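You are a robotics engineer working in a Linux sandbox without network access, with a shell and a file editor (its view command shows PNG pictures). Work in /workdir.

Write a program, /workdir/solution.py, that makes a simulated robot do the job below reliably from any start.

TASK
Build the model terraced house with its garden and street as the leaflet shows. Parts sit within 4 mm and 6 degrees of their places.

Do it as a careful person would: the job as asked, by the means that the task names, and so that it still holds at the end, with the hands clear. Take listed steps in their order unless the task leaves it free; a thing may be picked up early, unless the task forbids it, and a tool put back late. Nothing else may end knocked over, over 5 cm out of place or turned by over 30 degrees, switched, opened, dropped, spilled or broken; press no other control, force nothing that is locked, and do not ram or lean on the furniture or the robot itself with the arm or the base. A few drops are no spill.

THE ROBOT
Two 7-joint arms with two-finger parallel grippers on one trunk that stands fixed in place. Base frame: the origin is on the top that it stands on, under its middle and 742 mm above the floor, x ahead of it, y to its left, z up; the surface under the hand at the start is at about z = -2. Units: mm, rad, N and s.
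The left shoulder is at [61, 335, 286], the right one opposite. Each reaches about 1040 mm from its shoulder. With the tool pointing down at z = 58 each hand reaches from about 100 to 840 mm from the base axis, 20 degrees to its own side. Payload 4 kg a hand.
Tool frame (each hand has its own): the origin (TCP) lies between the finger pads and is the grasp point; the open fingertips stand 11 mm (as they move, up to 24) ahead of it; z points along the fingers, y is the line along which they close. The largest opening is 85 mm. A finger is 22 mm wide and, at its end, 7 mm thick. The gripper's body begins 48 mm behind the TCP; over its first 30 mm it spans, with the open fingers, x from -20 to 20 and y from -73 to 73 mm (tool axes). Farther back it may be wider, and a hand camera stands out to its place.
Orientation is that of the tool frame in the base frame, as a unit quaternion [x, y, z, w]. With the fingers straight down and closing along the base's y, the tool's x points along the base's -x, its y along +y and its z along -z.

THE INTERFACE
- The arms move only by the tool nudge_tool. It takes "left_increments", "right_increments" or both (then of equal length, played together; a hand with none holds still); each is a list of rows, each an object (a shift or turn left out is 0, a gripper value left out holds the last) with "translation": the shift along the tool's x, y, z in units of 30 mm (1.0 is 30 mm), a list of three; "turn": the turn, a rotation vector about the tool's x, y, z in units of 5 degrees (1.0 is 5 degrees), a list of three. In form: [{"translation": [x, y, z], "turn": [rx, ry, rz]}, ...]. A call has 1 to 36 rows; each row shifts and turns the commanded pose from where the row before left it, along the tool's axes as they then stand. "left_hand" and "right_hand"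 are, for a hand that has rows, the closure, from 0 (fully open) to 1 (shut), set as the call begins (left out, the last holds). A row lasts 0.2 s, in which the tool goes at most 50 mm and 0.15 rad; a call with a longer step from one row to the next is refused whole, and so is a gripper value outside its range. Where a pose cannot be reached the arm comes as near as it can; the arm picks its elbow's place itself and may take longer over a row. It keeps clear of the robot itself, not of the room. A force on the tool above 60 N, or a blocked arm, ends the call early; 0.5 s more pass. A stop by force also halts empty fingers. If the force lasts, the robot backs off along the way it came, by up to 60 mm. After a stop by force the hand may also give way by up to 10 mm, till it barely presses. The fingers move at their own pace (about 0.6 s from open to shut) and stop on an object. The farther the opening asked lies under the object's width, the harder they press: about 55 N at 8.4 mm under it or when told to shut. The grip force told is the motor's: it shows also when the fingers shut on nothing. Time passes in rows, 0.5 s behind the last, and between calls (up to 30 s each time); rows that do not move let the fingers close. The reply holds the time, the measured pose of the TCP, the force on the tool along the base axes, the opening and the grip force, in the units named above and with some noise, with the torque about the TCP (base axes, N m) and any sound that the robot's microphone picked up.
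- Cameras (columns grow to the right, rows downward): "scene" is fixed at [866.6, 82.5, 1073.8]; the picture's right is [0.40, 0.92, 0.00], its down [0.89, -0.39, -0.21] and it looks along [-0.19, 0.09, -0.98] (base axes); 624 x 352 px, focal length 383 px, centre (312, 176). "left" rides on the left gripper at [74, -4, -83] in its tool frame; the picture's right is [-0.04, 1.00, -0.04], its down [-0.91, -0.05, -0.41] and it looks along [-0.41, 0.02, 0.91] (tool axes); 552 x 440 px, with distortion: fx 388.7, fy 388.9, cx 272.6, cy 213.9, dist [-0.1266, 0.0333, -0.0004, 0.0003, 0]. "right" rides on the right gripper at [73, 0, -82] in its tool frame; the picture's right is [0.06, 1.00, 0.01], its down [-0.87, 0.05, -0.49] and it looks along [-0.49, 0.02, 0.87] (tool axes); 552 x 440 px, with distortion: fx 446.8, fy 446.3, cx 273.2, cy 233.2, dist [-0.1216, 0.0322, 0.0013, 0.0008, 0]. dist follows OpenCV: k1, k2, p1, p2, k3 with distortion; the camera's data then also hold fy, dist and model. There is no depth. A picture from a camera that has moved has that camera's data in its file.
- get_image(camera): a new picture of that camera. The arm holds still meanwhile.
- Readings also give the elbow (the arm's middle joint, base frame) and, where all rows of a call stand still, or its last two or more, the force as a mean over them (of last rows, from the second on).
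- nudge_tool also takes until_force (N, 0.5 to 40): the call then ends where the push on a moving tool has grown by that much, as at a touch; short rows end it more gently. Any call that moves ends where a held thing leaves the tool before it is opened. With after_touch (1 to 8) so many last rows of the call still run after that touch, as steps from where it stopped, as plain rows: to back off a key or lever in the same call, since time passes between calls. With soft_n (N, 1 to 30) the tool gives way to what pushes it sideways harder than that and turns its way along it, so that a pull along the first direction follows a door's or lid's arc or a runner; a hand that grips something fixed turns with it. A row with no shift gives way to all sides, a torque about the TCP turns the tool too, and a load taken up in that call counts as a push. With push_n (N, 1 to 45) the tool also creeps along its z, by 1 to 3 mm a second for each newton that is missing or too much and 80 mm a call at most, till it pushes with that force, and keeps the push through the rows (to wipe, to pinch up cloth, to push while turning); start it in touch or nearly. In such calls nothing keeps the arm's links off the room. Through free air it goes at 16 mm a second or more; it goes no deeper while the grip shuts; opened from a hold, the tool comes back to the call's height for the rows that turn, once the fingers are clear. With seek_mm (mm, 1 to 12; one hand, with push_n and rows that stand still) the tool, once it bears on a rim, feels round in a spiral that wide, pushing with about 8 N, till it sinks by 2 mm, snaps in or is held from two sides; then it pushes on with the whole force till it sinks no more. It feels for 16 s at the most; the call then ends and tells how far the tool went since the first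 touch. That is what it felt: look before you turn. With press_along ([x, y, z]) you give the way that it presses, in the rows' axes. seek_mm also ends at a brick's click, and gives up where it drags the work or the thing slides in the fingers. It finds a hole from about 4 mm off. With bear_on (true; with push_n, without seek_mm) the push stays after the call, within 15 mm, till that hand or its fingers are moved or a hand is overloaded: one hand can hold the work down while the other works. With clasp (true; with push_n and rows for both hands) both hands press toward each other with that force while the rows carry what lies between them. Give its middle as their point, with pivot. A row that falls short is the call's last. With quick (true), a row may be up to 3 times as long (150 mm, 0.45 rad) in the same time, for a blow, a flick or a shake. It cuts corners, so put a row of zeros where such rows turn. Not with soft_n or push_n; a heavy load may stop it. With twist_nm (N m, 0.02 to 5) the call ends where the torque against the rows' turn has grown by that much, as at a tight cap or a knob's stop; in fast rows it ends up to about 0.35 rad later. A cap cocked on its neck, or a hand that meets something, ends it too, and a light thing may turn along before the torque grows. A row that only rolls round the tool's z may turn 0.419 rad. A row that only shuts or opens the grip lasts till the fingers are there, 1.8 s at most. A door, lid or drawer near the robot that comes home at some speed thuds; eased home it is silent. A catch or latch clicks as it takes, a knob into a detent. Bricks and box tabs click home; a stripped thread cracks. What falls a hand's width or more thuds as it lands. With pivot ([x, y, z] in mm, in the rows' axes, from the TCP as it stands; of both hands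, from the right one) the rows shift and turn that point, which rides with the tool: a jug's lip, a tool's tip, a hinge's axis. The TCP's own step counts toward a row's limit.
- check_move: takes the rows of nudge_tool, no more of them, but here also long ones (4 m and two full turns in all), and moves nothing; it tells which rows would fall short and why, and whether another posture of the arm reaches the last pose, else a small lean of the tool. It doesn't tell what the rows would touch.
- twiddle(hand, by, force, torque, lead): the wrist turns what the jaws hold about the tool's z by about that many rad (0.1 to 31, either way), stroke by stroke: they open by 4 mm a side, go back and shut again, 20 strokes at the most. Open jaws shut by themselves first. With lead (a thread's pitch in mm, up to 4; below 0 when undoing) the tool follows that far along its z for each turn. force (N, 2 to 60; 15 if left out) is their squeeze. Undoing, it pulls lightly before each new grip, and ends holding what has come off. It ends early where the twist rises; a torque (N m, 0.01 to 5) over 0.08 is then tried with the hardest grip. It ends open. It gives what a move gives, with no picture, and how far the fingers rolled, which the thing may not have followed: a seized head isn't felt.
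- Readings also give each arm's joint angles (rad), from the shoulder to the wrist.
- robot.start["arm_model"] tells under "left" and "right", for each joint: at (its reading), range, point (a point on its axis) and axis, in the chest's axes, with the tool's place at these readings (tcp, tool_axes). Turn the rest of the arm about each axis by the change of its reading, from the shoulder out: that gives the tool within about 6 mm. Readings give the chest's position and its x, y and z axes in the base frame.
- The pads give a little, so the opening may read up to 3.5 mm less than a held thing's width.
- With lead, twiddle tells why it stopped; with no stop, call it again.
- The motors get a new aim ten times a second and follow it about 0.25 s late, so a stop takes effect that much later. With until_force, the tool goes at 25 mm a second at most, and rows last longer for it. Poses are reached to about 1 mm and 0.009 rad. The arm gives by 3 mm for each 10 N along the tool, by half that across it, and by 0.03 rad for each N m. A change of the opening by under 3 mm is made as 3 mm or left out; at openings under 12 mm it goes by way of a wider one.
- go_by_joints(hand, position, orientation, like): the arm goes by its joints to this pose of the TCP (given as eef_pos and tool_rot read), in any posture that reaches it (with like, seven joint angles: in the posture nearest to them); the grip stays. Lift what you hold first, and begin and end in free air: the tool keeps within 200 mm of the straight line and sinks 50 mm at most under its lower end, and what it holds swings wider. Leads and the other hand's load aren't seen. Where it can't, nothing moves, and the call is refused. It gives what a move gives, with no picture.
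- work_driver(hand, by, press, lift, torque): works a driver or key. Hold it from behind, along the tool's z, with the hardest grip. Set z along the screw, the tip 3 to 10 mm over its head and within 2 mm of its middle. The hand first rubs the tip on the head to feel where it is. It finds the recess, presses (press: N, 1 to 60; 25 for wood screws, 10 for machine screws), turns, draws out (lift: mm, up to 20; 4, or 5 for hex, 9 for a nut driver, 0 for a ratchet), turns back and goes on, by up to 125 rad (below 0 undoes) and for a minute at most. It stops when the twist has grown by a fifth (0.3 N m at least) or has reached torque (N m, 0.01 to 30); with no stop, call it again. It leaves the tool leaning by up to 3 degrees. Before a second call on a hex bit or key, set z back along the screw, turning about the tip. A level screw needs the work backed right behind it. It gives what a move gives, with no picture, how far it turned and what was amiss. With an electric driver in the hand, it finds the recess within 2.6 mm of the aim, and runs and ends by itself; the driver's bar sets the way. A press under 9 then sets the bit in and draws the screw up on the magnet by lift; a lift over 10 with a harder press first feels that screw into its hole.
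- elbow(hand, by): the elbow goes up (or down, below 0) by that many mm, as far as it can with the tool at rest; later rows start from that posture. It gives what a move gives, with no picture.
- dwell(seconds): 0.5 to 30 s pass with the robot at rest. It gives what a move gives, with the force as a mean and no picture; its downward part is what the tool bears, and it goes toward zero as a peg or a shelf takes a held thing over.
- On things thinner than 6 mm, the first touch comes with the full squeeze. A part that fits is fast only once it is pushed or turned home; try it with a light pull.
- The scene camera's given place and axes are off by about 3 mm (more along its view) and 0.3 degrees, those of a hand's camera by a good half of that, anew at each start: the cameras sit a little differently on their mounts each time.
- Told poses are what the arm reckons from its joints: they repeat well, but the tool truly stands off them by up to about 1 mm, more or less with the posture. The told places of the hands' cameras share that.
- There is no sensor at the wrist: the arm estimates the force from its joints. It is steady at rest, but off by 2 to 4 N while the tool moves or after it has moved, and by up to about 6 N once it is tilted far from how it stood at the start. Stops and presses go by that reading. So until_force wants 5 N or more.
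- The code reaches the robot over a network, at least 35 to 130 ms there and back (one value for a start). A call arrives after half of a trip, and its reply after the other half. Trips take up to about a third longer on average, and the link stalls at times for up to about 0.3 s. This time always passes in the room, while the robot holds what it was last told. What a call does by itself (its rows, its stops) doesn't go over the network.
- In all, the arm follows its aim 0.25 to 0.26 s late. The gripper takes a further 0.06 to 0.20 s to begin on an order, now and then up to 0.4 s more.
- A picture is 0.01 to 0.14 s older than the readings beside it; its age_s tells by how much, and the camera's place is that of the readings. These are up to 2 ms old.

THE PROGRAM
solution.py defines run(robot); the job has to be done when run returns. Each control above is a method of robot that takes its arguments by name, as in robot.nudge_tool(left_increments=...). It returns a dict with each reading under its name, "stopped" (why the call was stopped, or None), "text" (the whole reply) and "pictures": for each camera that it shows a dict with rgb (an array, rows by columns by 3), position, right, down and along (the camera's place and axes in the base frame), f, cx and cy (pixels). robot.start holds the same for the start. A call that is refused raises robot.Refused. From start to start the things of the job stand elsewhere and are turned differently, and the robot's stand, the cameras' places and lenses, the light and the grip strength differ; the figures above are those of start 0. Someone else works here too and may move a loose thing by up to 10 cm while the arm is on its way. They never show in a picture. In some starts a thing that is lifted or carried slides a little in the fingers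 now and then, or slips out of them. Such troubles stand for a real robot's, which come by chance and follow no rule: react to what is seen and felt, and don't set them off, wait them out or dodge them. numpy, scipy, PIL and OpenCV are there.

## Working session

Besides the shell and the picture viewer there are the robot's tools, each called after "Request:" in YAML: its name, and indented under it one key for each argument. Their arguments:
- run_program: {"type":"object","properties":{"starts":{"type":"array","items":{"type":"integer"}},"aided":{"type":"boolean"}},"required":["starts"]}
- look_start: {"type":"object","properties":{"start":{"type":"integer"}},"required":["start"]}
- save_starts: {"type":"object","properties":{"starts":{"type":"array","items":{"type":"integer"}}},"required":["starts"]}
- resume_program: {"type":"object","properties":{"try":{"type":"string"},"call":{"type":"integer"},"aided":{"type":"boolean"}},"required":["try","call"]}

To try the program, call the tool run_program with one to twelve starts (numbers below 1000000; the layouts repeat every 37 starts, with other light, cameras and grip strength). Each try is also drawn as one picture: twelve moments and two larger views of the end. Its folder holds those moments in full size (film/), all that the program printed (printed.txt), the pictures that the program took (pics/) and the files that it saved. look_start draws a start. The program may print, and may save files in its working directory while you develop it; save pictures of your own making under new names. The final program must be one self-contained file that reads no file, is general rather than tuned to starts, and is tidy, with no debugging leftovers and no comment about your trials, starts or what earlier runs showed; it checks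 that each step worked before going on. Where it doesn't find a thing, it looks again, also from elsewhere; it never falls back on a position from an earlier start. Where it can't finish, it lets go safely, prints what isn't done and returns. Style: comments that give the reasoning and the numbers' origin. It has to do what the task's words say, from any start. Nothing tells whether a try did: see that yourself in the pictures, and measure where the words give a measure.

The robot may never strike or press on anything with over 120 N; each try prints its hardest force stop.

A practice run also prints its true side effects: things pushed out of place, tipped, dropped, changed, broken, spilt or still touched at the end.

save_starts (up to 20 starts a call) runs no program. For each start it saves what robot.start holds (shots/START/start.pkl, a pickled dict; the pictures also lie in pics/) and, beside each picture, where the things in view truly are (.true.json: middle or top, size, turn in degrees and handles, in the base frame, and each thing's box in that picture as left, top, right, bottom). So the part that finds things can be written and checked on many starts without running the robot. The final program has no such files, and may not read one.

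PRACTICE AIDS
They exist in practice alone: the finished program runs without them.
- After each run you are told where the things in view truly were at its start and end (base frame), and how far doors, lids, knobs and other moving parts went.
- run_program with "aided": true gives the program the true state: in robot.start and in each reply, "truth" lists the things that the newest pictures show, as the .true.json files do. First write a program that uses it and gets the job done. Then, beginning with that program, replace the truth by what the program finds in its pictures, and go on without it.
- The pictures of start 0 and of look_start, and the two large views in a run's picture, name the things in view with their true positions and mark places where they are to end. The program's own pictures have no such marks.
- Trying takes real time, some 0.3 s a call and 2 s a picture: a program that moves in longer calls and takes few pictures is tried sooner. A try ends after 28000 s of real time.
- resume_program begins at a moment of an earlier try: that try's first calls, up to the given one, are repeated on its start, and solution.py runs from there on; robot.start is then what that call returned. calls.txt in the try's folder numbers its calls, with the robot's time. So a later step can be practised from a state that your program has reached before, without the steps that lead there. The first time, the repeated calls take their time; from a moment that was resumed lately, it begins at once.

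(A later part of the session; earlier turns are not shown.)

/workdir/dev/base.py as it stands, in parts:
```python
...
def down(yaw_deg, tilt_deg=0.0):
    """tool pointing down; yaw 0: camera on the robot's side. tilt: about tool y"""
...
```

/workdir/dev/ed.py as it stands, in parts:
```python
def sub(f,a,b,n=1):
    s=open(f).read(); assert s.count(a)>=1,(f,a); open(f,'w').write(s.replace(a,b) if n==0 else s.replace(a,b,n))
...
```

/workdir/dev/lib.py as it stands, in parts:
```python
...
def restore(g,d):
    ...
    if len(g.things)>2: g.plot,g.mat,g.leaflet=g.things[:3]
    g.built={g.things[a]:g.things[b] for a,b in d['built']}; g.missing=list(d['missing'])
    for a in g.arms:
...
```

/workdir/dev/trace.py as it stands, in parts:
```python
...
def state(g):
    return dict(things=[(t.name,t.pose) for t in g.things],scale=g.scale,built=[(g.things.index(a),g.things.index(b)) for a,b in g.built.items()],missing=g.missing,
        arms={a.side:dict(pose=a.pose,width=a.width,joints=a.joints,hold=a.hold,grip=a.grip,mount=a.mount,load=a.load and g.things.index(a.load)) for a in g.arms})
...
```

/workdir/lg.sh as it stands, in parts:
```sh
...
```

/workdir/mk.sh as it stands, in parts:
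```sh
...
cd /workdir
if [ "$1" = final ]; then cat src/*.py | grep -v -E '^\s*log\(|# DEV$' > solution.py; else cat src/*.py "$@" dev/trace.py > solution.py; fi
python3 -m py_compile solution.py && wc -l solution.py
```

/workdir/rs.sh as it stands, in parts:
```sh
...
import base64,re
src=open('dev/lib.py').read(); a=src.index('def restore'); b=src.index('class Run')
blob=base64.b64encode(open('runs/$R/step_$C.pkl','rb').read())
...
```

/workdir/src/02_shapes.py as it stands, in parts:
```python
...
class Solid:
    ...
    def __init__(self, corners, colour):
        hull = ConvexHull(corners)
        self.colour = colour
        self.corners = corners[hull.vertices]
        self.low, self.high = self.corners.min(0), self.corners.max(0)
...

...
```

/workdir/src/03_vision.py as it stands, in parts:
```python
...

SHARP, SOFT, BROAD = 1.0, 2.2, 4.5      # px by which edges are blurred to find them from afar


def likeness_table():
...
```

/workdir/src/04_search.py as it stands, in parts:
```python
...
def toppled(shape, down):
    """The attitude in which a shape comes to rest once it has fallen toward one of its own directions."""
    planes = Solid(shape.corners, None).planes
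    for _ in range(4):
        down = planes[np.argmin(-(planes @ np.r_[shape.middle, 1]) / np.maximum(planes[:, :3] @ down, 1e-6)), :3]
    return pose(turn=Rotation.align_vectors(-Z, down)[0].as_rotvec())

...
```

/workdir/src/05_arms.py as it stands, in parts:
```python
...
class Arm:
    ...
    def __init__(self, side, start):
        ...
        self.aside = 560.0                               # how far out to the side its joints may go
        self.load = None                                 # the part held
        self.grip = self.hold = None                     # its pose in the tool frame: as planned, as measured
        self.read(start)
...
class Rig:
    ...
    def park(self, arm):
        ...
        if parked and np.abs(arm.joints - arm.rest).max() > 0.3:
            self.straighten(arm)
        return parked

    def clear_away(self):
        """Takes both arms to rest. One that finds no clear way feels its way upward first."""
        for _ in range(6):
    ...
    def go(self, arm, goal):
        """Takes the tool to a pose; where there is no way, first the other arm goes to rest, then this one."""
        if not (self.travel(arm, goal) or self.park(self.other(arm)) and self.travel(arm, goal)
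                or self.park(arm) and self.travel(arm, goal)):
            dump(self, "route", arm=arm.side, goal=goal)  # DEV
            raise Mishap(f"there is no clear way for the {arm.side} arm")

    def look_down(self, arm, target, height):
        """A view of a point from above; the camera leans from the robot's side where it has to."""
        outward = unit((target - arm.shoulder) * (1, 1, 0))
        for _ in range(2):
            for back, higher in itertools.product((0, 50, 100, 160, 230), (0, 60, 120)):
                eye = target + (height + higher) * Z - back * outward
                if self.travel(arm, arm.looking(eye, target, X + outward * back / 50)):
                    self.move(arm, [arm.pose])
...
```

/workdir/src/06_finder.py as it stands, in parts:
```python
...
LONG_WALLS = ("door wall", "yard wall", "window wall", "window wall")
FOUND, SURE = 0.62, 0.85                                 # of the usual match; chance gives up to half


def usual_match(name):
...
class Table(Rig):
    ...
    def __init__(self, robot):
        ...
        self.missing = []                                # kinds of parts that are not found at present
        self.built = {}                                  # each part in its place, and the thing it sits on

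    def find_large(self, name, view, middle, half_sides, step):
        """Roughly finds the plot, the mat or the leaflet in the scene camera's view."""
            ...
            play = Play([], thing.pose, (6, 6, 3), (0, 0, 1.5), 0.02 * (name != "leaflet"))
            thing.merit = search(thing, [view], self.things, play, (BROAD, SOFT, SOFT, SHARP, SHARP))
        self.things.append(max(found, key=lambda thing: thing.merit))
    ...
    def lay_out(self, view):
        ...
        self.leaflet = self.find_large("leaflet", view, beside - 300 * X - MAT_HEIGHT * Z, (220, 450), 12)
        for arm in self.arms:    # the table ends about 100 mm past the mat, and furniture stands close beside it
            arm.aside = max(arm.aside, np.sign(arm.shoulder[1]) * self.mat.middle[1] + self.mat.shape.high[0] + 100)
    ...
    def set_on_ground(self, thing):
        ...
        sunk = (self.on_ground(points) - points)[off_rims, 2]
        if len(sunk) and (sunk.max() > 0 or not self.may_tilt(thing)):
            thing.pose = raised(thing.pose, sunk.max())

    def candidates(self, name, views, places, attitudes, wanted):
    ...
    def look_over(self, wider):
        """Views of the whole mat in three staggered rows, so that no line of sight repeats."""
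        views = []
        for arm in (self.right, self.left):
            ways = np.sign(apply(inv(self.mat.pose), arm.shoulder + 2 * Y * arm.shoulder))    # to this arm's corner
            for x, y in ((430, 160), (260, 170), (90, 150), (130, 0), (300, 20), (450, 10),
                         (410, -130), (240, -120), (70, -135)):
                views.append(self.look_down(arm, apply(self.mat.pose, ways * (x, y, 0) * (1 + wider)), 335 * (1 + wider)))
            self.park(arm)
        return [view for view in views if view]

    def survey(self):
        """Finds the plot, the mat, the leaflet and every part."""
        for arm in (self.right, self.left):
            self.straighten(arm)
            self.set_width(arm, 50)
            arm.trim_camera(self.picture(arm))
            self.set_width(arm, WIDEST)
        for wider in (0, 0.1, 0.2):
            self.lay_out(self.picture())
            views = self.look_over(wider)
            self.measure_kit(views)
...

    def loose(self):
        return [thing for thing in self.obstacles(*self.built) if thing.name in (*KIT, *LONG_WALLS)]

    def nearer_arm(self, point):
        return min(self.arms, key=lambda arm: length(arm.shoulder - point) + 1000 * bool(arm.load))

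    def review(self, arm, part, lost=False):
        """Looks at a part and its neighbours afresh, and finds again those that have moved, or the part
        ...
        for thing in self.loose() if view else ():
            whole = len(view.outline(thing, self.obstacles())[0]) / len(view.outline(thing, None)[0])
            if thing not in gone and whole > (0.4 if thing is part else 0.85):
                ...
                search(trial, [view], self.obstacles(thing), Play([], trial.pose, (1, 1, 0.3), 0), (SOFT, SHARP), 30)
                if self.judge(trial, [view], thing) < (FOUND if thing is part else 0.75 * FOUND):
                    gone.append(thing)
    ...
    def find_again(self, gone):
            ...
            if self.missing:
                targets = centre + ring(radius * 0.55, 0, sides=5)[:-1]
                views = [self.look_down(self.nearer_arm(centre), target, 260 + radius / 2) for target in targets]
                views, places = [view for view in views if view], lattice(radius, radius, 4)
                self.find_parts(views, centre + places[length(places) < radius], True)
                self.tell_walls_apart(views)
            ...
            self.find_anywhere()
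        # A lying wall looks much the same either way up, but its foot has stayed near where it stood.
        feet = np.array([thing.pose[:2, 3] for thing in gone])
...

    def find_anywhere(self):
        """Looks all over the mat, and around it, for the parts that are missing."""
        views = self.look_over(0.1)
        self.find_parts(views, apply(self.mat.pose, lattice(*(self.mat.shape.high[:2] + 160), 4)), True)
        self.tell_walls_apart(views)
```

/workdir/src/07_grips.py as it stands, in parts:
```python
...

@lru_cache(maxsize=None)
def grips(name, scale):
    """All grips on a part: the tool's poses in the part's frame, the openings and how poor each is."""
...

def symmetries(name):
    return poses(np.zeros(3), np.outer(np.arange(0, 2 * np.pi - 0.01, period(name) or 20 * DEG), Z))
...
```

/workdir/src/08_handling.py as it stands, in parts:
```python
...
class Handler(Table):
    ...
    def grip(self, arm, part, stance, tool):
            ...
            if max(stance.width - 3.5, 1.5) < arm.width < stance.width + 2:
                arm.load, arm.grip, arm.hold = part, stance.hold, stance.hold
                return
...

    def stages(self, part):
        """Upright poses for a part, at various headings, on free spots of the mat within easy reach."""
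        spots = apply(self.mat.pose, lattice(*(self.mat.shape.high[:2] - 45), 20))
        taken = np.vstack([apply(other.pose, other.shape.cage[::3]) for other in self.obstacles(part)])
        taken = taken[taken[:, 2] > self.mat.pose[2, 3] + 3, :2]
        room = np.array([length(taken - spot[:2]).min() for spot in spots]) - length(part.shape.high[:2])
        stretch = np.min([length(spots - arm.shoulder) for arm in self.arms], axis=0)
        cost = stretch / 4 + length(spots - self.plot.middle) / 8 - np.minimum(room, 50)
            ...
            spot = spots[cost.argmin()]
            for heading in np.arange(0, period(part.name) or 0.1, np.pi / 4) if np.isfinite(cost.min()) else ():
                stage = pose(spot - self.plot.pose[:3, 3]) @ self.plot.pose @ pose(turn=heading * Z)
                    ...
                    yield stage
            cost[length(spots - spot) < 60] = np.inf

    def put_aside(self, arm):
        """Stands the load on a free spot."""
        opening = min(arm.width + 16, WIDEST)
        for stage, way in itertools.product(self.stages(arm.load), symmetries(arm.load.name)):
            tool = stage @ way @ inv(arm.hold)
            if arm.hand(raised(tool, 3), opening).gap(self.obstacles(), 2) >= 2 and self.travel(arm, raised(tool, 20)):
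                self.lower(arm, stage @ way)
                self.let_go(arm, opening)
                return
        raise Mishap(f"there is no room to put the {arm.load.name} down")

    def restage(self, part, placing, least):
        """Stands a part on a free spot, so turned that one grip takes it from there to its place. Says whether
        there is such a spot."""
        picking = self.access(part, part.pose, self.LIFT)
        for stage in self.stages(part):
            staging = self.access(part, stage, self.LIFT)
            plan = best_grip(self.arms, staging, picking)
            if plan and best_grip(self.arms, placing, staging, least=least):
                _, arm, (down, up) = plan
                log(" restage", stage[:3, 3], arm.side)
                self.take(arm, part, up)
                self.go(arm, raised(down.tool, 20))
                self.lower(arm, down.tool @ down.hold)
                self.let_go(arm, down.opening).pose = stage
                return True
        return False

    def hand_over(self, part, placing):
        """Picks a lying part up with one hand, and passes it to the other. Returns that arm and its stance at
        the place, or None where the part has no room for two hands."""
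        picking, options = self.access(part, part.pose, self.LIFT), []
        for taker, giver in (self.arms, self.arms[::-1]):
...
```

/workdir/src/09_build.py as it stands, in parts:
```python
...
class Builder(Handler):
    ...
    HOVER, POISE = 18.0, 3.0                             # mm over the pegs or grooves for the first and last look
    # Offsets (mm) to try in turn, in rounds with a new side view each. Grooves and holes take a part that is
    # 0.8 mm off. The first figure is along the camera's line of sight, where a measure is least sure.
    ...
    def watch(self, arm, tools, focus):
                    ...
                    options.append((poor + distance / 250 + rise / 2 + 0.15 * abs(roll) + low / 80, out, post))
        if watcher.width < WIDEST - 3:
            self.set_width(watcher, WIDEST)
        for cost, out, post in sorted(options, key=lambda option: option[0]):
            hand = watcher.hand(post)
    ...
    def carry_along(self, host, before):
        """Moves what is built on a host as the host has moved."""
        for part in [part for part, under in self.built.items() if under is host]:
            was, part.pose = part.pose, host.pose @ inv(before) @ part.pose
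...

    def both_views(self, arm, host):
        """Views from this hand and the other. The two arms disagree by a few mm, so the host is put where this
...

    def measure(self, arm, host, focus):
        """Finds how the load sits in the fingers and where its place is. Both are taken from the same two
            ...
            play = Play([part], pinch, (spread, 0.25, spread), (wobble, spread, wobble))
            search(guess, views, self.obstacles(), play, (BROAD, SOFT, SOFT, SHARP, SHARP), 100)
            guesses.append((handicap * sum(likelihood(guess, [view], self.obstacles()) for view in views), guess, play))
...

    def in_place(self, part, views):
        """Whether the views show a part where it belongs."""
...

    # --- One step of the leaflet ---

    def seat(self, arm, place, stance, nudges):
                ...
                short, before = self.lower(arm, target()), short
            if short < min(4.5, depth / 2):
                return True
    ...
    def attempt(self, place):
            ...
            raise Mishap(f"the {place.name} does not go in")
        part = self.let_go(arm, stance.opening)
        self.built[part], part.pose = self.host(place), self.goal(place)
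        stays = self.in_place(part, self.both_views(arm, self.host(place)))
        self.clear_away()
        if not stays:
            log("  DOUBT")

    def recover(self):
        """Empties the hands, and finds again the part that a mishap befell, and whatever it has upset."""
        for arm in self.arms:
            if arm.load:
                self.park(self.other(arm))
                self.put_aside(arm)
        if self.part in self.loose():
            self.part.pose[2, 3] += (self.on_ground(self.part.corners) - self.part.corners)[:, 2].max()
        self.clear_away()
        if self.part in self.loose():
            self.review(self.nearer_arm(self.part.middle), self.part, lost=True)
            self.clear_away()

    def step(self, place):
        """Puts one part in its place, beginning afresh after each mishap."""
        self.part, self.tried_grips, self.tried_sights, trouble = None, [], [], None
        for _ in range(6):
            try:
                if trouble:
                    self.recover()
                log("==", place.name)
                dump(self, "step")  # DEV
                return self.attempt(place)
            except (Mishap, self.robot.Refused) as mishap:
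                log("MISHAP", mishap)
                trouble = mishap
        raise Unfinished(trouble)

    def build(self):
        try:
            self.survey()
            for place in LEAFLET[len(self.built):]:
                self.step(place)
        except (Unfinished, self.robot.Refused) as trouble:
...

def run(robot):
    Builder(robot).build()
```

```bash
cd /workdir && python3 - <<'E'
import sys; sys.path.insert(0,'dev')
from ed import *
f='src/05_arms.py'
sub(f,'''        self.load = None                                 # the part held
''','''        self.load = self.source = None                   # the part held, and the pose it was taken from
''')
sub(f,'''            self.straighten(arm)
        return parked
''','''            self.straighten(arm)
        if parked and not arm.load and arm.width < WIDEST - 3:
            self.set_width(arm, WIDEST)                  # out of the camera's way
        return parked
''')
sub(f,'''            self.park(self.other(arm))
        return None''','''            self.park(self.other(arm))
        return None

    def nearer_arm(self, point):
        return min(self.arms, key=lambda arm: length(arm.shoulder - point) + 1000 * bool(arm.load))

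    def look_round(self, centre, radius):
        """Five views from above that together cover a circle."""
        arm, targets = self.nearer_arm(centre), centre + ring(radius * 0.55, 0, sides=5)[:-1]
        views = [self.look_down(arm, target, 260 + radius / 2) for target in targets]
        self.park(arm)
        return [view for view in views if view]''')

f='src/06_finder.py'
cut(f,'    def find_large(','        for arm in self.arms:    # the table','''    def find_large(self, name, views, middle, half_sides, step, others=()):
        """Roughly finds the plot, the mat or the leaflet."""
        shape = model(name, 1.0 if name == "leaflet" else self.scale)
        trials = sweep(shape, views, lattice(*half_sides, step) + middle, spun(shape, np.eye(4), period(name), 1.4 * step),
                       SOFT if step < 10 and len(views) == 1 else BROAD, wanted=8, middle_shows=name == "leaflet")
        found = [Thing(name, shape, where) for where in trials]
        for thing in found:
            play = Play([], thing.pose, (6, 6, 3), (0, 0, 1.5), 0.02 * (name != "leaflet"))
            thing.merit = search(thing, views, others, play, (BROAD, SOFT, SOFT, SHARP, SHARP))
        return max(found, key=lambda thing: thing.merit)

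    def lay_out(self, views):
        self.plot = self.find_large("plot", views, 550 * X + 10 * Z, (280, 450), 8)
        beside = self.plot.pose[:3, 3] * (1, 1, 0) - MAT_HEIGHT * Z
        self.mat = self.find_large("bare mat", views, beside, (160, 300), 12, [self.plot])
        self.leaflet = self.find_large("leaflet", views[:1], beside - 300 * X, (220, 450), 12, [self.plot])
        self.things = [self.plot, self.mat, self.leaflet]
''')
sub(f,'550 * X + 10 * Z','550 * X')
cut(f,'        for wider in (0, 0.1, 0.2):','    def loose(','''        views = []
        for wider in (0, 0.1, 0.2):
            self.lay_out([self.picture(), *views])
            views = self.look_over(wider)
            self.measure_kit(views)
            self.missing = [name for name, (count, _) in KIT.items() for _ in range(count)]
            log("survey", self.scale, [(t.name, t.pose[:3, 3], round(likelihood(t, views, self.things[:3]), 2)) for t in self.things[:3]])
            if min(likelihood(board, views, [self.plot]) for board in (self.plot, self.mat)) > BOARD_FOUND - wider / 2:
                self.find_parts(views, self.all_over(100 + 400 * wider), wider > 0)
            if not self.missing:
                break
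        if not self.loose():
            raise Unfinished("the kit is not to be found")
        self.tell_walls_apart(views)

    def all_over(self, margin):
        return apply(self.mat.pose, lattice(*(self.mat.shape.high[:2] + margin), 4))

''')
cut(f,'    def nearer_arm(','    def review(','')
sub(f,'''chance gives up to half
''','''chance gives up to half
BOARD_FOUND = 0.35                                       # plot and mat match by 0.45 or more, by chance up to 0.27
''')
sub(f,'< (FOUND if thing is part else 0.75 * FOUND):','< FOUND * min(thing.merit, 1) * (1 if thing is part else 0.75):')
cut(f,'                targets = centre + ring(radius','                self.find_parts(views, centre','''                views, places = self.look_round(centre, radius), lattice(radius, radius, 4)
''')
cut(f,'        # A lying wall looks','    def find_anywhere','''        # Some parts, lying down, look much the same either way round; but the foot has stayed near where it stood.
        feet = np.array([thing.pose[:2, 3] for thing in gone])
        for part in self.loose():
            if part not in known and part.name.endswith(("wall", "pot", "stack", "bay window")):
                upended = part.pose @ pose(2 * part.shape.middle, np.pi * Y)
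                part.pose = min(part.pose, upended, key=lambda way: length(feet - way[:2, 3]).min() + 2 * way[2, 3])

''')
sub(f,'self.find_parts(views, apply(self.mat.pose, lattice(*(self.mat.shape.high[:2] + 160), 4)), True)','self.find_parts(views, self.all_over(160), True)')

f='src/08_handling.py'
sub(f,'arm.load, arm.grip, arm.hold = part, stance.hold, stance.hold','arm.load, arm.source, arm.grip, arm.hold = part, part.pose, stance.hold, stance.hold')
cut(f,'    def put_aside(','    def restage(','''    def put_aside(self, arm):
        """Stands the load on a free spot or, failing that, puts it back where it was."""
        opening = min(arm.width + 10, WIDEST)
        for spot in [stage @ way for stage in self.stages(arm.load) for way in symmetries(arm.load.name)] + [arm.source]:
            tool = spot @ inv(arm.hold)
            if arm.hand(raised(tool, 3), opening).gap(self.obstacles(), 1) >= 1 and self.travel(arm, raised(tool, 20)):
                self.lower(arm, spot)
                self.let_go(arm, opening)
                return
        raise Mishap(f"there is no room to put the {arm.load.name} down")

    def empty_hands(self):
        """Puts down whatever is held, and takes the arms to rest."""
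        for arm in self.arms:
            self.clear_away()
            if arm.load:
                self.put_aside(arm)
        self.clear_away()

''')

f='src/09_build.py'
sub(f,'''        if watcher.width < WIDEST - 3:
            self.set_width(watcher, WIDEST)
''','')
cut(f,'    def both_views(','    def measure(','''    def align(self, view, host):
        """Shifts a view, by the few mm that the arms' reckonings differ, till it agrees on the host's pose."""
        seen, others = host.at(host.pose), [thing for thing in self.things if thing is not host]
        match = search(seen, [view], others, Play([], host.pose, 2.3, 0), CLOSING_IN, 100)
        view.pose = host.pose @ inv(seen.pose) @ view.pose
        view.hands[0].pose = view.pose @ inv(view.arm.mount)
        return match

    def both_views(self, arm, host):
        """Views from this hand and the other. The host is put where this hand sees it."""
        own, side, before = self.picture(arm), self.picture(self.other(arm)), host.pose
        match = search(host, [own], self.things, Play([], pose(arm.pose[:3, 3]), (1.8, 1.8, 0), (0, 0, 0.4)), CLOSING_IN, 80)
        self.carry_along(host, before)
        if match + self.align(side, host) < BOARD_FOUND:
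            raise Mishap(f"the {host.name} is not where it was")
        return own, side

    def look_at_house(self):
        """Returns views from all round above the plot, and finds the plot again if it has been moved."""
        plot, before = self.plot, self.plot.pose
        views = self.look_round(plot.middle, 200)
        match = search(plot, views, self.things, Play([], plot.pose, (2, 2, 0.4), (0, 0, 0.5)), CLOSING_IN)
        log("  house", views[0].n, round(match, 2), (plot.pose - before)[:3, 3])
        if match < BOARD_FOUND:
            moved = self.find_large("plot", views, before[:3, 3] + plot.shape.low * Z, (130, 130), 6)
            moved.pose = raised(squared(moved.pose), before[2, 3] - moved.pose[2, 3])
            if search(moved, views, [], Play([], moved.pose, (2, 2, 0), (0, 0, 0.5)), CLOSING_IN) > match:
                plot.pose = moved.pose
        self.carry_along(plot, before)
        return views

''')
cut(f,'    def in_place(','    # --- One step','''    def confirm(self, place, part, views):
        """Books a part as built if the views show it in its place, and says whether they do."""
        trial = part.at(self.goal(place))
        search(trial, views, self.obstacles(part), Play([], pose(trial.middle), 0.8, 0.3), (SOFT, SOFT, SHARP), 60)
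        log("  in place", part.name, views[0].n, round(self.judge(trial, views, part), 2), (trial.pose - self.goal(place))[:3, 3])
        snap(self, views, [part], trial.pose)  # DEV
        self.built.pop(part, None)
        if self.judge(trial, views, part) > self.IN_PLACE:
            self.built[part], part.pose = place, self.goal(place)
        return part in self.built

''')
sub(f,'for part in [part for part, under in self.built.items() if under is host]:','for part in [part for part, place in self.built.items() if place.host == host.name]:')
sub(f,'''    # Offsets (mm)''','''    IN_PLACE = 0.45                                      # of the usual match; the house's shade lowers it to 0.7
    # Offsets (mm)''')
sub(f,'if short < min(4.5, depth / 2):','if -3.5 < short < min(4.5, depth / 2):')
cut(f,'        part = self.let_go(arm, stance.opening)','def run(robot)','''        self.let_go(arm, stance.opening)
        if not self.confirm(place, self.part, self.both_views(arm, self.host(place))):
            raise Mishap(f"the {place.name} is not to be seen in its place")
        self.clear_away()

    def recover(self, place):
        """Takes stock after a mishap: finds again the plot, the part that it befell and whatever that has upset."""
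        if self.part in self.loose():                    # it is not in mid-air, wherever it left the fingers
            self.part.pose = raised(self.part.pose, (self.on_ground(self.part.corners) - self.part.corners)[:, 2].max())
        self.clear_away()
        views = self.look_at_house()
        if self.part in self.loose() and self.past_rim(self.part.middle, self.plot) < 0:
            self.confirm(place, self.part, views)
        self.empty_hands()
        if self.part in self.loose():
            self.review(self.nearer_arm(self.part.middle), self.part, lost=True)
            self.clear_away()

    def step(self, place, strayed=None):
        """Puts a part in its place, beginning afresh after each mishap. `strayed` is one that was there before."""
        self.part, self.tried_grips, self.tried_sights, trouble = strayed, [], [], None
        for _ in range(8):
            try:
                if trouble or strayed:
                    self.recover(place)
                log("==", place.name)
                dump(self, "step")  # DEV
                if self.part not in self.built:
                    self.attempt(place)
                return
            except (Mishap, self.robot.Refused) as mishap:
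                log("MISHAP", mishap)
                trouble = mishap
        raise Unfinished(trouble)

    def inspect(self):
        """Looks the house over, and puts back what has come off its pegs."""
        views = self.look_at_house()
        for part, place in list(self.built.items()):
            if max(self.share_shown(part, view) for view in views) > 0.6 and not self.confirm(place, part, views):
                self.step(place, part)

    def build(self):
        try:
            self.survey()
            for place in LEAFLET:
                if place in self.built.values(): continue  # DEV
                self.step(place)
            self.inspect()
        except (Unfinished, self.robot.Refused) as trouble:
            left = ", ".join(place.name for place in LEAFLET if place not in self.built.values())
            print(f"Not finished: {trouble}. Not in place: {left}.")
            with contextlib.suppress(Mishap, self.robot.Refused):
                self.empty_hands()
        else:
            print("The house is built.")


''')
sub(f,'play, (BROAD, SOFT, SOFT, SHARP, SHARP), 100)','play, CLOSING_IN, 100)')
f='src/06_finder.py'
sub(f,'play, (BROAD, SOFT, SOFT, SHARP, SHARP))','play, CLOSING_IN)')
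sub(f,'whole = len(view.outline(thing, self.obstacles())[0]) / len(view.outline(thing, None)[0])','whole = self.share_shown(thing, view)')
sub(f,'    def review(','''    def share_shown(self, thing, view):
        return len(view.outline(thing, self.obstacles())[0]) / max(len(view.outline(thing, None)[0]), 1)

    def review(''')
sub(f,'# each part in its place, and the thing it sits on','# the parts that are in their places, and those places')
sub('src/03_vision.py','from afar\n','from afar\nCLOSING_IN = (BROAD, SOFT, SOFT, SHARP, SHARP)\n')
sub('dev/trace.py',"built=[(g.things.index(a),g.things.index(b)) for a,b in g.built.items()]","built2=[(g.things.index(a),LEAFLET.index(b)) for a,b in g.built.items()],merits=[t.merit for t in g.things],aside=g.left.aside")
sub('dev/lib.py',"g.built={g.things[a]:g.things[b] for a,b in d['built']};","g.built={g.things[a]:LEAFLET[b] for a,b in d.get('built2') or [(a,k) for k,(a,b) in enumerate(d.get('built',[]))]}; g.left.aside=d.get('aside',680)\n    for t,m in zip(g.things,d.get('merits',[1]*99)): t.merit=m\n   ")
E
sed -i 's/^    g.missing=list/    g.missing=list/' dev/lib.py; sed -n '/^def restore/,/^class Run/p' dev/lib.py; ./mk.sh; cd dev; cat > b5.py <<'E'
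# confirm() on present and on absent parts
from lib import *
import lib,re
L=[]; lib.log=lambda *a:L.append(a)
for run in sys.argv[1:]:
  r=Run(run); g=r.g
  for l in open(r.dir+'/log.txt'):
    m=re.search(r'in place \D+(\d+)',l)
    if not m: continue
    i=int(m.group(1)); s=r.view(i+1); o=r.view(i); a=o.arm; g.picture={a:o,g.other(a):s}.get; k=len(g.built)
    if k>19: continue
    V=g.both_views(a,g.host(LEAFLET[k-1])); nx=LEAFLET[k]
    p=[t for t in g.loose() if t.name==nx.name][0]; g.confirm(nx,p,V); print(nx.name,L[-1][3],end='; ')
  print()
E
python3 b5.py 019_start38 019_start40
```

```text
def restore(g,d):
    g.scale=d['scale']
    g.things=[Thing(n,Shape([(box(900, 900, (-30, 0)), "wood")], pitch=100) if n=='table' else model(n,1.0 if n=='leaflet' else g.scale),p) for n,p in d['things']]
    if len(g.things)>2: g.plot,g.mat,g.leaflet=g.things[:3]
    g.built={g.things[a]:LEAFLET[b] for a,b in d.get('built2') or [(a,k) for k,(a,b) in enumerate(d.get('built',[]))]}; g.left.aside=d.get('aside',680)
    for t,m in zip(g.things,d.get('merits',[1]*99)): t.merit=m
    g.missing=list(d['missing'])
    for a in g.arms:
        k=d['arms'][a.side]; a.pose,a.width,a.joints,a.hold,a.mount=k['pose'],k['width'],k['joints'],k['hold'],k['mount']; a.grip=k.get('grip',a.hold); a.load=k['load'] and g.things[k['load']]
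class Run:
2135 solution.py
plain wall 0.07; door wall 0.21; yard wall 0.1; path 0.0; bay window 0.01; bay roof 0.02; plain wall 0.09; plain wall 0.14; window wall 0.18; window wall 0.32; roof 0.05; stack 0.1; pot 0.09; pot 0.08; railing 0.0; railing 0.0; tree 0.0; pillar box 0.0; lamp 0.02; 
plain wall 0.06; door wall 0.08; yard wall 0.25; path 0.0; bay window 0.01; bay roof 0.0; plain wall 0.08; plain wall 0.09; window wall 0.19; window wall 0.2; roof 0.02; stack 0.02; pot 0.05; pot 0.01; railing 0.0; railing 0.0; tree 0.0; pillar box 0.0; lamp 0.0; 
```

```bash
cd /workdir; ls runs/019_start39/step_* | tail -7; grep -n "^69[4-8]" runs/019_start39/calls.txt | cut -c1-150; ./rs.sh 019_start39 696
```

```text
runs/019_start39/step_520.pkl
runs/019_start39/step_558.pkl
runs/019_start39/step_595.pkl
runs/019_start39/step_636.pkl
runs/019_start39/step_696.pkl
runs/019_start39/step_87.pkl
runs/019_start39/step_935.pkl
694:694 1076.8 s nudge_tool
695:695 1077.7 s nudge_tool
696:696 1083.7 s nudge_tool
697:697 1086.3 s nudge_tool
698:698 1089.5 s nudge_tool
2157 solution.py
```

Request:
resume_program:
  try: "019_start39"
  call: 696
  aided: true

```text
start 39: the program ran to its end; ended at 1712 s after 393 calls; force stops 0; side effects: none; picture: runs/020_start39/film.png
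truly, at the start (base frame, mm): model house plot middle [524.0, 168.0, 74.0], turned 91.0 degrees; yard wall middle [541.0, -29.0, 37.0], turned -87.0 degrees; front door wall middle [610.0, -39.0, 37.0], turned 97.0 degrees; two window wall middle [477.0, -33.0, 37.0], turned -93.0 degrees; two window wall middle [665.0, -37.0, 37.0], turned 93.0 degrees; plain brick wall middle [580.0, -185.0, 37.0], turned -90.0 degrees; plain brick wall middle [673.0, -167.0, 37.0], turned -87.0 degrees; plain brick wall middle [492.0, -166.0, 37.0], turned -103.0 degrees; plain brick wall middle [537.0, -175.0, 37.0], turned -87.0 degrees; bay window middle [605.0, 344.0, 28.0], turned 59.0 degrees; bay roof middle [431.0, 558.0, 12.0], turned 164.0 degrees; slate roof middle [471.0, 396.0, 48.0], turned 177.0 degrees; chimney stack middle [619.0, 554.0, 18.0], turned -100.0 degrees; chimney pot middle [714.0, 63.0, 16.0], turned 93.0 degrees; chimney pot middle [642.0, -73.0, 16.0], turned 110.0 degrees; tiled path middle [538.0, 629.0, 4.0], turned -88.0 degrees
truly, at the end (base frame, mm): model house plot middle [523.0, 169.0, 74.0], turned 91.0 degrees; front door wall middle [533.0, 169.0, 49.0], turned 91.0 degrees; two window wall middle [533.0, 169.0, 110.0], turned 91.0 degrees; bay window middle [548.0, 195.0, 40.0], turned 90.0 degrees; bay roof middle [548.0, 195.0, 67.0], turned 90.0 degrees; slate roof middle [485.0, 167.0, 176.0], turned 90.0 degrees; chimney stack middle [485.0, 103.0, 197.0], turned -90.0 degrees; chimney pot middle [495.0, 104.0, 217.0], turned 42.0 degrees; chimney pot middle [631.0, -86.0, 13.0], turned 140.0 degrees; tiled path middle [558.0, 137.0, 23.0], turned -90.0 degrees; garden railing middle [632.0, 462.0, 21.0], turned -39.0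 degrees; garden railing middle [682.0, 260.0, 21.0], turned 65.0 degrees; street lamp middle [485.0, 565.0, 45.0], turned 151.0 degrees; pillar box middle [563.0, 492.0, 25.0], turned -152.0 degrees; garden tree middle [365.0, 494.0, 32.0], turned -131.0 degrees; house parts board middle [568.0, 177.0, 8.0], turned 93.0 degrees
Not finished: no hand can bring the pot to its place. Not in place: pot, railing, railing, tree, pillar box, lamp.
real 1840 cpu 236 sim 1712 pics 85
```

```bash
cd /workdir && ./lg.sh 020_start39 | head -12; cd dev; cat > b6.py <<'E'
from lib import *
r=Run('020_start39'); g=r.g; r.load(sorted(glob.glob(r.dir+'/step_7*'))[0].split('/')[-1][:-4])
pl=LEAFLET[len(g.built)]; p=[t for t in g.loose() if t.name=='pot'][0]
print(p.pose)
placing=g.access(p,g.goal(pl),g.depth(pl)+18); picking=g.access(p,p.pose,30)
for k in range(len(picking.grips)):
    a=min(picking.rough(x)[k].min() for x in g.arms); b=min(placing.rough(x)[k].min() for x in g.arms)
    if np.isfinite(a+b):
        G=picking.grips[k]; print(k,round(np.degrees(np.arctan2(G[0,2],-G[2,2]))),apply(G,fingertip(14)*Z),round(picking.poorness[k],2),[round(acc.stance(x,k).cost,2) for acc in (picking,placing) for x in g.arms])
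E
python3 b6.py | head -60
```

```text
[698] == pot
[702] review pot 1.0 0.88 [-0.55 -0.11 -2.01] 0
[702] MISHAP no hand can bring the pot to its place
[727] house 1 0.6 [0.48 -0.43 0.25]
[753] find pot (array([630.89, -86.46, 14.7]), array([-0.99, 0.13, -0.03]), 1.0)
[753] walls []
[753] == pot
[757] review pot 1.0 0.87 [0.3 0.03 -0.04] 12
[757] MISHAP no hand can bring the pot to its place
[782] house 13 0.58 [0.12 0.11 0.03]
[808] find pot (array([630.79, -86.53, 13.59]), array([-1. , 0.06, -0.01]), 1.0)
[808] walls []
[[ -0.12   0.76   0.63 625.19]
 [  0.06  -0.63   0.77 -93.39]
 [  0.99   0.13   0.03  14.47]
 [  0.     0.     0.     1.  ]]
71 -35 [-5.05  0.    1.77] 0.68 [inf, inf, inf, inf]
72 -35 [-1.1   0.    7.41] 1.0 [inf, inf, np.float64(1.54), np.float64(1.55)]
73 -35 [-8.68  0.    4.32] 0.7 [inf, inf, inf, inf]
74 -35 [-4.9   0.    9.72] 0.88 [inf, inf, np.float64(1.69), np.float64(1.71)]
75 -35 [-6.51  0.    7.41] 0.81 [inf, inf, inf, inf]
76 -35 [-1.41  0.   -0.78] 0.7 [inf, inf, inf, inf]
77 -35 [4.32 0.   7.41] 1.48 [inf, inf, np.float64(0.64), np.float64(0.65)]
78 -40 [-5.47  0.    2.46] 0.68 [inf, inf, inf, inf]
79 -40 [-0.67  0.    8.17] 1.09 [inf, inf, np.float64(0.99), np.float64(1.01)]
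80 -40 [-8.98  0.    5.4 ] 0.71 [inf, inf, inf, inf]
81 -40 [-5.1   0.   10.01] 0.84 [inf, inf, np.float64(1.49), np.float64(1.5)]
82 -40 [-6.65  0.    8.17] 0.8 [inf, inf, inf, inf]
83 -40 [-1.96  0.   -0.49] 0.71 [inf, inf, inf, inf]
84 -40 [5.3  0.   8.17] 2.21 [inf, inf, np.float64(0.71), np.float64(0.72)]
85 -45 [-0.1   0.    8.88] 1.17 [inf, inf, np.float64(1.22), np.float64(1.23)]
86 -45 [-5.77  0.    3.2 ] 0.68 [inf, inf, inf, inf]
87 -45 [-9.09  0.    6.53] 0.72 [inf, inf, inf, inf]
88 -45 [-5.33  0.   10.29] 0.79 [inf, inf, np.float64(1.34), np.float64(1.36)]
89 -45 [-6.74  0.    8.88] 0.8 [inf, inf, inf, inf]
90 -45 [-2.45  0.   -0.12] 0.72 [inf, inf, inf, inf]
91 -50 [-5.94  0.    3.99] 0.68 [inf, inf, inf, inf]
92 -50 [-9.03  0.    7.67] 0.73 [inf, inf, inf, inf]
93 -50 [-2.85  0.    0.31] 0.73 [inf, inf, inf, inf]
94 -55 [-5.98  0.    4.79] 0.68 [inf, inf, inf, inf]
95 -55 [-8.78  0.    8.8 ] 0.76 [inf, inf, inf, inf]
96 -55 [-3.17  0.    0.79] 0.76 [inf, inf, inf, inf]
97 -60 [-5.87  0.    5.58] 0.68 [inf, inf, inf, inf]
98 -60 [-7.92  0.   10.13] 0.77 [inf, inf, inf, inf]
99 -60 [-3.39  0.    1.29] 0.77 [inf, inf, inf, inf]
397 60 [5.87 0.   5.58] 0.68 [inf, inf, inf, inf]
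398 60 [3.39 0.   1.29] 0.77 [inf, inf, inf, inf]
399 60 [ 7.92  0.   10.13] 0.77 [inf, inf, inf, inf]
400 55 [5.98 0.   4.79] 0.68 [inf, inf, inf, inf]
401 55 [3.17 0.   0.79] 0.76 [inf, inf, inf, inf]
402 55 [8.78 0.   8.8 ] 0.76 [inf, inf, inf, inf]
403 50 [5.94 0.   3.99] 0.68 [inf, inf, inf, inf]
404 50 [2.85 0.   0.31] 0.73 [inf, inf, inf, inf]
405 50 [9.03 0.   7.67] 0.73 [inf, inf, inf, inf]
406 45 [5.77 0.   3.2 ] 0.68 [inf, inf, inf, inf]
407 45 [ 2.45  0.   -0.12] 0.72 [inf, inf, inf, inf]
408 45 [9.09 0.   6.53] 0.72 [inf, inf, inf, inf]
409 40 [5.47 0.   2.46] 0.68 [inf, inf, inf, inf]
410 40 [0.67 0.   8.17] 1.09 [inf, inf, np.float64(0.99), np.float64(1.01)]
411 40 [ 1.96  0.   -0.49] 0.71 [inf, inf, inf, inf]
412 40 [-5.3   0.    8.17] 2.21 [inf, inf, np.float64(0.71), np.float64(0.72)]
413 40 [8.98 0.   5.4 ] 0.71 [inf, inf, inf, inf]
414 40 [ 5.1   0.   10.01] 0.84 [inf, inf, np.float64(1.49), np.float64(1.5)]
415 40 [6.65 0.   8.17] 0.8 [inf, inf, inf, inf]
416 35 [5.05 0.   1.77] 0.68 [inf, inf, inf, inf]
417 35 [1.1  0.   7.41] 1.0 [inf, inf, np.float64(1.54), np.float64(1.55)]
418 35 [ 1.41  0.   -0.78] 0.7 [inf, inf, inf, inf]
419 35 [-4.32  0.    7.41] 1.48 [inf, inf, np.float64(0.64), np.float64(0.65)]
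420 35 [8.68 0.   4.32] 0.7 [inf, inf, inf, inf]
421 35 [4.9  0.   9.72] 0.88 [inf, inf, np.float64(1.69), np.float64(1.71)]
422 35 [6.51 0.   7.41] 0.81 [inf, inf, inf, inf]
```

```bash
cd /workdir && python3 - <<'E'
import sys; sys.path.insert(0,'dev')
from ed import *
f='src/07_grips.py'
cut(f,'@lru_cache(maxsize=None)\ndef grips','def symmetries','''def deepest(tool, low, high):
    """For each axis, how far along the tool's z the fingertips may go to stay a millimetre within a box."""
    along = tool[:3, 2]
    room = np.where(along > 0, high - tool[:3, 3], tool[:3, 3] - low) - 1.1 - PAD_HALF_WIDTH * np.abs(tool[:3, 0])
    return np.where(np.abs(along) > 0.4, room / np.maximum(np.abs(along), 0.4), np.inf)


@lru_cache(maxsize=None)
def grips(name, scale):
    """All grips on a part: the tool's poses in the part's frame, the openings and how poor each is."""
    found, shape = [], model(name, scale)
    shares = np.array([0.15, 0.3] if name in ROUND else [0.15, 0.3, 0.5, 0.7, 0.85, 0.95])
    for axis, block in PINCHES[name]:
        low, high = block.min(0) * scale, block.max(0) * scale
        width, counts = (high - low) @ axis, np.where(axis, 1, np.ceil(high - low)).astype(int)
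        face = low + (high - low) * (np.indices(counts).reshape(3, -1).T + 0.5) / counts    # a point a square mm
        for angle, share in itertools.product(np.arange(0, 360, 5) * DEG, np.r_[0, shares, -shares]):
            along = rotate(pose(turn=angle * axis), Y if axis[2] else -Z)
            axes = frame((low + high) / 2, np.cross(axis, along), axis, along)
            across, _, deep = apply(inv(axes), face).T
            aside = (across.max() + PAD_HALF_WIDTH - 3) * share
            axes, under = axes @ pose(aside * X), np.abs(across - aside) < PAD_HALF_WIDTH
            first, last = deep[under].min() - 0.5, deep[under].max() + 0.5
            # The tips stop short of the face that the part would rest on; leaning, of either such face.
            floor, either = deepest(axes, low, high)[np.abs(along).argmax()], deepest(axes, shape.low, shape.high).min()
            for tip in {*np.minimum(floor, first + np.array([20, 15, 11])), *np.minimum((last, either), first + 20)}:
                touched = face[under & (deep < tip)]
                if len(touched) >= min(len(face) / 4, 50):
                    lever = length((touched.mean(0) - shape.middle)[:2])
                    poor = 60 / len(touched) + (lever / 30) ** 2 + abs(aside) / 200 + 0.12 * (tip > floor - 1)
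                    tool = axes @ pose((tip - fingertip(width)) * Z)
                    found += [(tool @ pose(turn=roll * Z), width, poor) for roll in (0, np.pi)[:1 + (name in ONE_WAY)]]
    return tuple(np.array(column) for column in zip(*found))


''')
f='src/06_finder.py'
sub(f,'''        if len(sunk) and (sunk.max() > 0 or not self.may_tilt(thing)):
            thing.pose = raised(thing.pose, sunk.max())
''','''        if len(sunk) and (sunk.max() > -4 or not self.may_tilt(thing)):
            thing.pose = raised(thing.pose, sunk.max())
        if thing.name in ROUND and thing.pose[2, 2] < 0.9:       # lying, it is to be pinched along its level y
            thing.pose = pointing(thing.pose[:3, 3], thing.pose[:3, 2], Z)
''')
E
cd dev; cat > p3.py <<'E'
# planner on toppled parts: python3 p3.py RUN names
from lib import *
import lib,re
lib.log=lambda *a:None
class Done(Exception): pass
r=Run(sys.argv[1]); g=r.g; seen=set(); rnd=np.random.default_rng(int(sys.argv[3]) if len(sys.argv)>3 else 0)
for f in sorted(glob.glob(r.dir+'/step_*'),key=lambda f:int(f.split('_')[-1][:-4])):
    r.load(f.split('/')[-1][:-4]); k=len(g.built); pl=LEAFLET[k]
    if k in seen or not re.search(sys.argv[2],pl.name): continue
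    seen.add(k); print(k,pl.name,end=': ')
    for trial in range(6):
        r.load(f.split('/')[-1][:-4]); ps=[t for t in g.loose() if t.name==pl.name]; p=ps[0]
        for q in ps[1:]: q.name='x'
        A=fallen_attitudes(p.name); A=[A[0]] if 'wall' in p.name else A; home=p.middle
        for _ in range(300):
            w=spun(p.shape,A[trial%len(A)],2*np.pi,3); p.pose=pose(g.on_ground(home+rnd.normal(size=3)*(20+_)))@w[rnd.integers(len(w))]; g.set_on_ground(p)
            if p.at(raised(p.pose,2)).gap(g.obstacles(p),2)>1 and p.corners[:,2].min()<g.mat.pose[2,3]+1: break
        def take(arm,part,up): raise Done(sys._getframe(1).f_code.co_name[:4]+' %.1f'%up.cost)
        g.take=take; g.review=lambda *a,**k:True; g.tried_grips=[]; t0=time.time()
        try: g.fetch(pl)
        except Done as e: print(e,end='')
        except (Mishap,Unfinished) as e: print('FAIL',p.middle.round(),p.pose[:3,2].round(1),end='')
        print(' (%ds)'%(time.time()-t0),end='; ',flush=True)
    print()
E
python3 p3.py 019_start38 'path|bay|stack|pot' & python3 p3.py 019_start38 'rail|tree|pill|lamp' > ../tmp/o.txt; wait; cat ../tmp/o.txt
```

```text
4 path: FAIL [651. 522.   3.] [0.9 0.4 0. ] (2s); rest 1.4 (9s); rest 1.0 (8s); rest 1.5 (9s); FAIL [623. 510.   3.] [1. 0. 0.] (1s); FAIL [657. 546.   3.] [1.  0.1 0. ] (1s); 
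5 bay window: rest 1.5 (12s); rest 1.4 (8s); rest 0.4 (136s); FAIL [639. 244.   9.] [ 0.4 -0.9  0. ] (22s); rest 2.1 (14s); rest 1.4 (9s); 
6 bay roof: FAIL [572. 323.  18.] [ 0.2 -1.   0. ] (63s); FAIL [608. 329.  18.] [ 0.1 -1.   0. ] (3s); FAIL [583. 330.  10.] [-0.2 -1.   0. ] (58s); rest 1.5 (9s); rest 1.6 (7s); rest 1.2 (14s); 
12 stack: fetc 0.6 (1s); fetc 1.1 (7s); fetc 0.6 (2s); fetc 0.6 (0s); fetc 1.1 (0s); fetc 0.6 (3s); 
13 pot: FAIL [637.  19.   5.] [ 0.6  0.8 -0. ] (42s); rest 1.9 (31s); fetc 1.5 (9s); FAIL [691.  48.   5.] [ 1.   0.1 -0. ] (0s); fetc 1.5 (9s); FAIL [634.  30.   5.] [ 0.2  1.  -0. ] (73s); 
Still running in the background as job /tmp/bash_jobs.1000/58ff6ee36366 (pid 6246).
```

```bash
cd /workdir; kill -- -$(cat /tmp/bash_jobs.1000/58ff6ee36366/pid); cat tmp/o.txt; echo; grep -E "^(607|608) " runs/019_start39/moves.txt | cut -c1-220; grep -h "left the tool" runs/*/moves.txt | cut -c1-100
```

```text
15 railing: FAIL [682. 239.  24.] [ 0.8  0.3 -0.5] (1s); FAIL [668. 249.  24.] [-0.9 -0.1 -0.5] (11s); FAIL [698. 228.   2.] [-1.  -0.1 -0.2] (23s); FAIL [680. 195.   2.] [-0.9 -0.4 -0.2] (24s); FAIL [654. 227.  24.] [ 0.9  0.1 -0.5] (0s); FAIL [687. 263.  24.] [ 0.8  0.2 -0.5] (0s); 
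16 railing: FAIL [491. 281.  24.] [ 0.   0.9 -0.5] (14s); rest 1.9 (6s); FAIL [454. 298.   2.] [ 0.9 -0.3 -0.2] (24s); FAIL [460. 305.   2.] [ 0.6  0.7 -0.2] (26s); FAIL [471. 281.  24.] [ 0.8  0.3 -0.5] (14s); FAIL [493. 269.  24.] [-0.8  0.4 -0.5] (15s); 
17 tree: fetc 0.8 (2s); FAIL [468. 486.  10.] [ 0.6 -0.8  0.2] (100s); fetc 0.7 (2s); fetc 0.6 (3s); fetc 0.7 (17s); fetc 1.0 (3s); 
18 pillar box: fetc 0.9 (4s); fetc 0.7 (4s); fetc 1.0 (2s); fetc 1.1 (3s); fetc 0.9 (3s); FAIL [641. 457.   7.] [0.7 0.7 0. ] (19s); 
19 lamp: fetc 0.5 (24s); fetc 1.2 (17s); fetc 0.7 (11s); fetc 0.9 (17s); fetc 0.5 (19s); fetc 1.0 (17s); 

607 974.2 nudge r 1 {'right_hand': 1.0} [641.7, -72.4, 34.3] F [-0.9, -0.2, 3.5] w 13.3 46.2 q [ 0.63  1.07  0.52  1.07 -0.5   1.11 -2.36]  
608 976.0 nudge r 7 {} [641.6, -72.8, 63.8] F [-1.4, 0.6, 0.7] w 0.0 33.4 q [ 0.63  1.03  0.53  1.05 -0.49  1.17 -2.37] stopped in row 7 (right hand): the held thing left the tool; the commanded pose is now the measured 
608 976.0 nudge r 7 {} [641.6, -72.8, 63.8] F [-1.4, 0.6, 0.7] w 0.0 33.4 q [ 0.63  1.03  0.53  1.05
```

```bash
cd /workdir && python3 - <<'E'
import sys; sys.path.insert(0,'dev')
from ed import *
f='src/08_handling.py'
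sub(f,'''    def stages(self, part):
        """Upright poses for a part, at various headings, on free spots of the mat within easy reach."""
''','''    def stages(self, part, attitude):
        """Poses for a part in this attitude, at various headings, on free spots of the mat within easy reach."""
        span = 2 * np.pi if attitude[2, 2] < 0.9 else period(part.name) or 0.1
        ways = poses(np.zeros(3), np.outer(np.arange(0, span, np.pi / 4), Z)) @ spun(part.shape, attitude, 0, 1)
        ways = sorted(pose(-self.plot.pose[:3, 3]) @ self.plot.pose @ ways, key=lambda way: round(way[0, 2], 1))
''')
sub(f,'- length(part.shape.high[:2])\n','- length(part.at(ways[0]).corners[:, :2]).max()\n')
cut(f,'            for heading in np.arange(0, period','            cost[length(spots - spot)','''            if np.isfinite(cost.min()):
                yield from (stage for stage in pose(spot) @ ways if self.free(part.at(stage), part))
''')
sub(f,'for stage in self.stages(arm.load) for','for stage in self.stages(arm.load, np.eye(4)) for')
cut(f,'    def restage(','    def hand_over(','''    def restage(self, part, placing, least):
        """Sets a part on a free spot, so turned that one grip takes it from there to its place. A fallen part is
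        left lying if that will do, since it might fall again. Says whether there is such a spot."""
        picking = self.access(part, part.pose, self.LIFT)
        lying = list(self.stages(part, pose(-part.pose[:3, 3]) @ part.pose))[:3] if part.pose[2, 2] < 0.9 else []
        # Failing all else, a fallen part is at least laid with its top toward the arms, for another move from there.
        for stage, last_move in [(stage, True) for stage in (*lying, *self.stages(part, np.eye(4)))] + [
                (stage, False) for stage in lying]:
            staging = self.access(part, stage, self.LIFT)
            plan = best_grip(self.arms, picking, staging)
            if plan and (not last_move or best_grip(self.arms, placing, staging, least=least)):
                _, arm, (up, down) = plan
                log(" restage", stage[:3, 3], stage[:3, 2], arm.side)
                self.take(arm, part, up)
                self.go(arm, raised(down.tool, 20))
                self.lower(arm, down.tool @ down.hold)
                self.let_go(arm, down.opening).pose = stage
                return True
        return False

''')
f='src/02_shapes.py'
sub(f,'self.colour = colour\n','self.colour, self.volume = colour, hull.volume\n')
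f='src/04_search.py'
sub(f,'''    planes = Solid(shape.corners, None).planes
''','''    planes = Solid(shape.corners, None).planes
    weight = np.average([solid.middle for solid in shape.solids], 0, [solid.volume for solid in shape.solids])
''')
sub(f,'np.argmin(-(planes @ np.r_[shape.middle, 1])','np.argmin(-(planes @ np.r_[weight, 1])')
E
cd dev; cat > prof.py <<'E'
import cProfile,pstats,sys
sys.argv=['p3.py','019_start38','lamp']
cProfile.run(open('p3.py').read().replace('range(6)','range(2)'),'/tmp/prof')
pstats.Stats('/tmp/prof').sort_stats('cumtime').print_stats(18)
E
python3 prof.py | cut -c1-140 | tail -26
```

```text
         21247563 function calls (21232612 primitive calls) in 39.511 seconds

   Ordered by: cumulative time
   List reduced from 2360 to 18 due to restriction <18>

   ncalls  tottime  percall  cumtime  percall filename:lineno(function)
    393/1    0.005    0.000   39.515   39.515 {built-in method builtins.exec}
        2    0.000    0.000   38.341   19.170 /workdir/src/09_build.py:214(fetch)
        4    0.010    0.003   38.029    9.507 /workdir/src/07_grips.py:148(best_grip)
      990    0.094    0.000   37.903    0.038 /workdir/src/07_grips.py:127(stance)
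     9800    0.088    0.000   35.954    0.004 /workdir/src/07_grips.py:104(crowding)
    15270    0.921    0.000   35.169    0.002 /workdir/src/02_shapes.py:193(gap)
   394394   15.531    0.000   25.929    0.000 /workdir/src/02_shapes.py:144(clearance)
  2205558    9.171    0.000    9.171    0.000 {method 'reduce' of 'numpy.ufunc' objects}
  1662646    0.621    0.000    9.103    0.000 {method 'all' of 'numpy.ndarray' objects}
   727986    4.212    0.000    4.290    0.000 /workdir/src/01_geom.py:47(apply)
   214777    0.142    0.000    2.313    0.000 /workdir/src/01_geom.py:43(inv)
   377253    0.279    0.000    2.227    0.000 /workdir/src/01_geom.py:78(length)
      183    0.004    0.000    1.825    0.010 /workdir/src/05_arms.py:100(strain)
      183    0.003    0.000    1.542    0.008 /workdir/src/05_arms.py:91(postures)
   314545    0.159    0.000    1.036    0.000 /workdir/src/02_shapes.py:176(middle)
```

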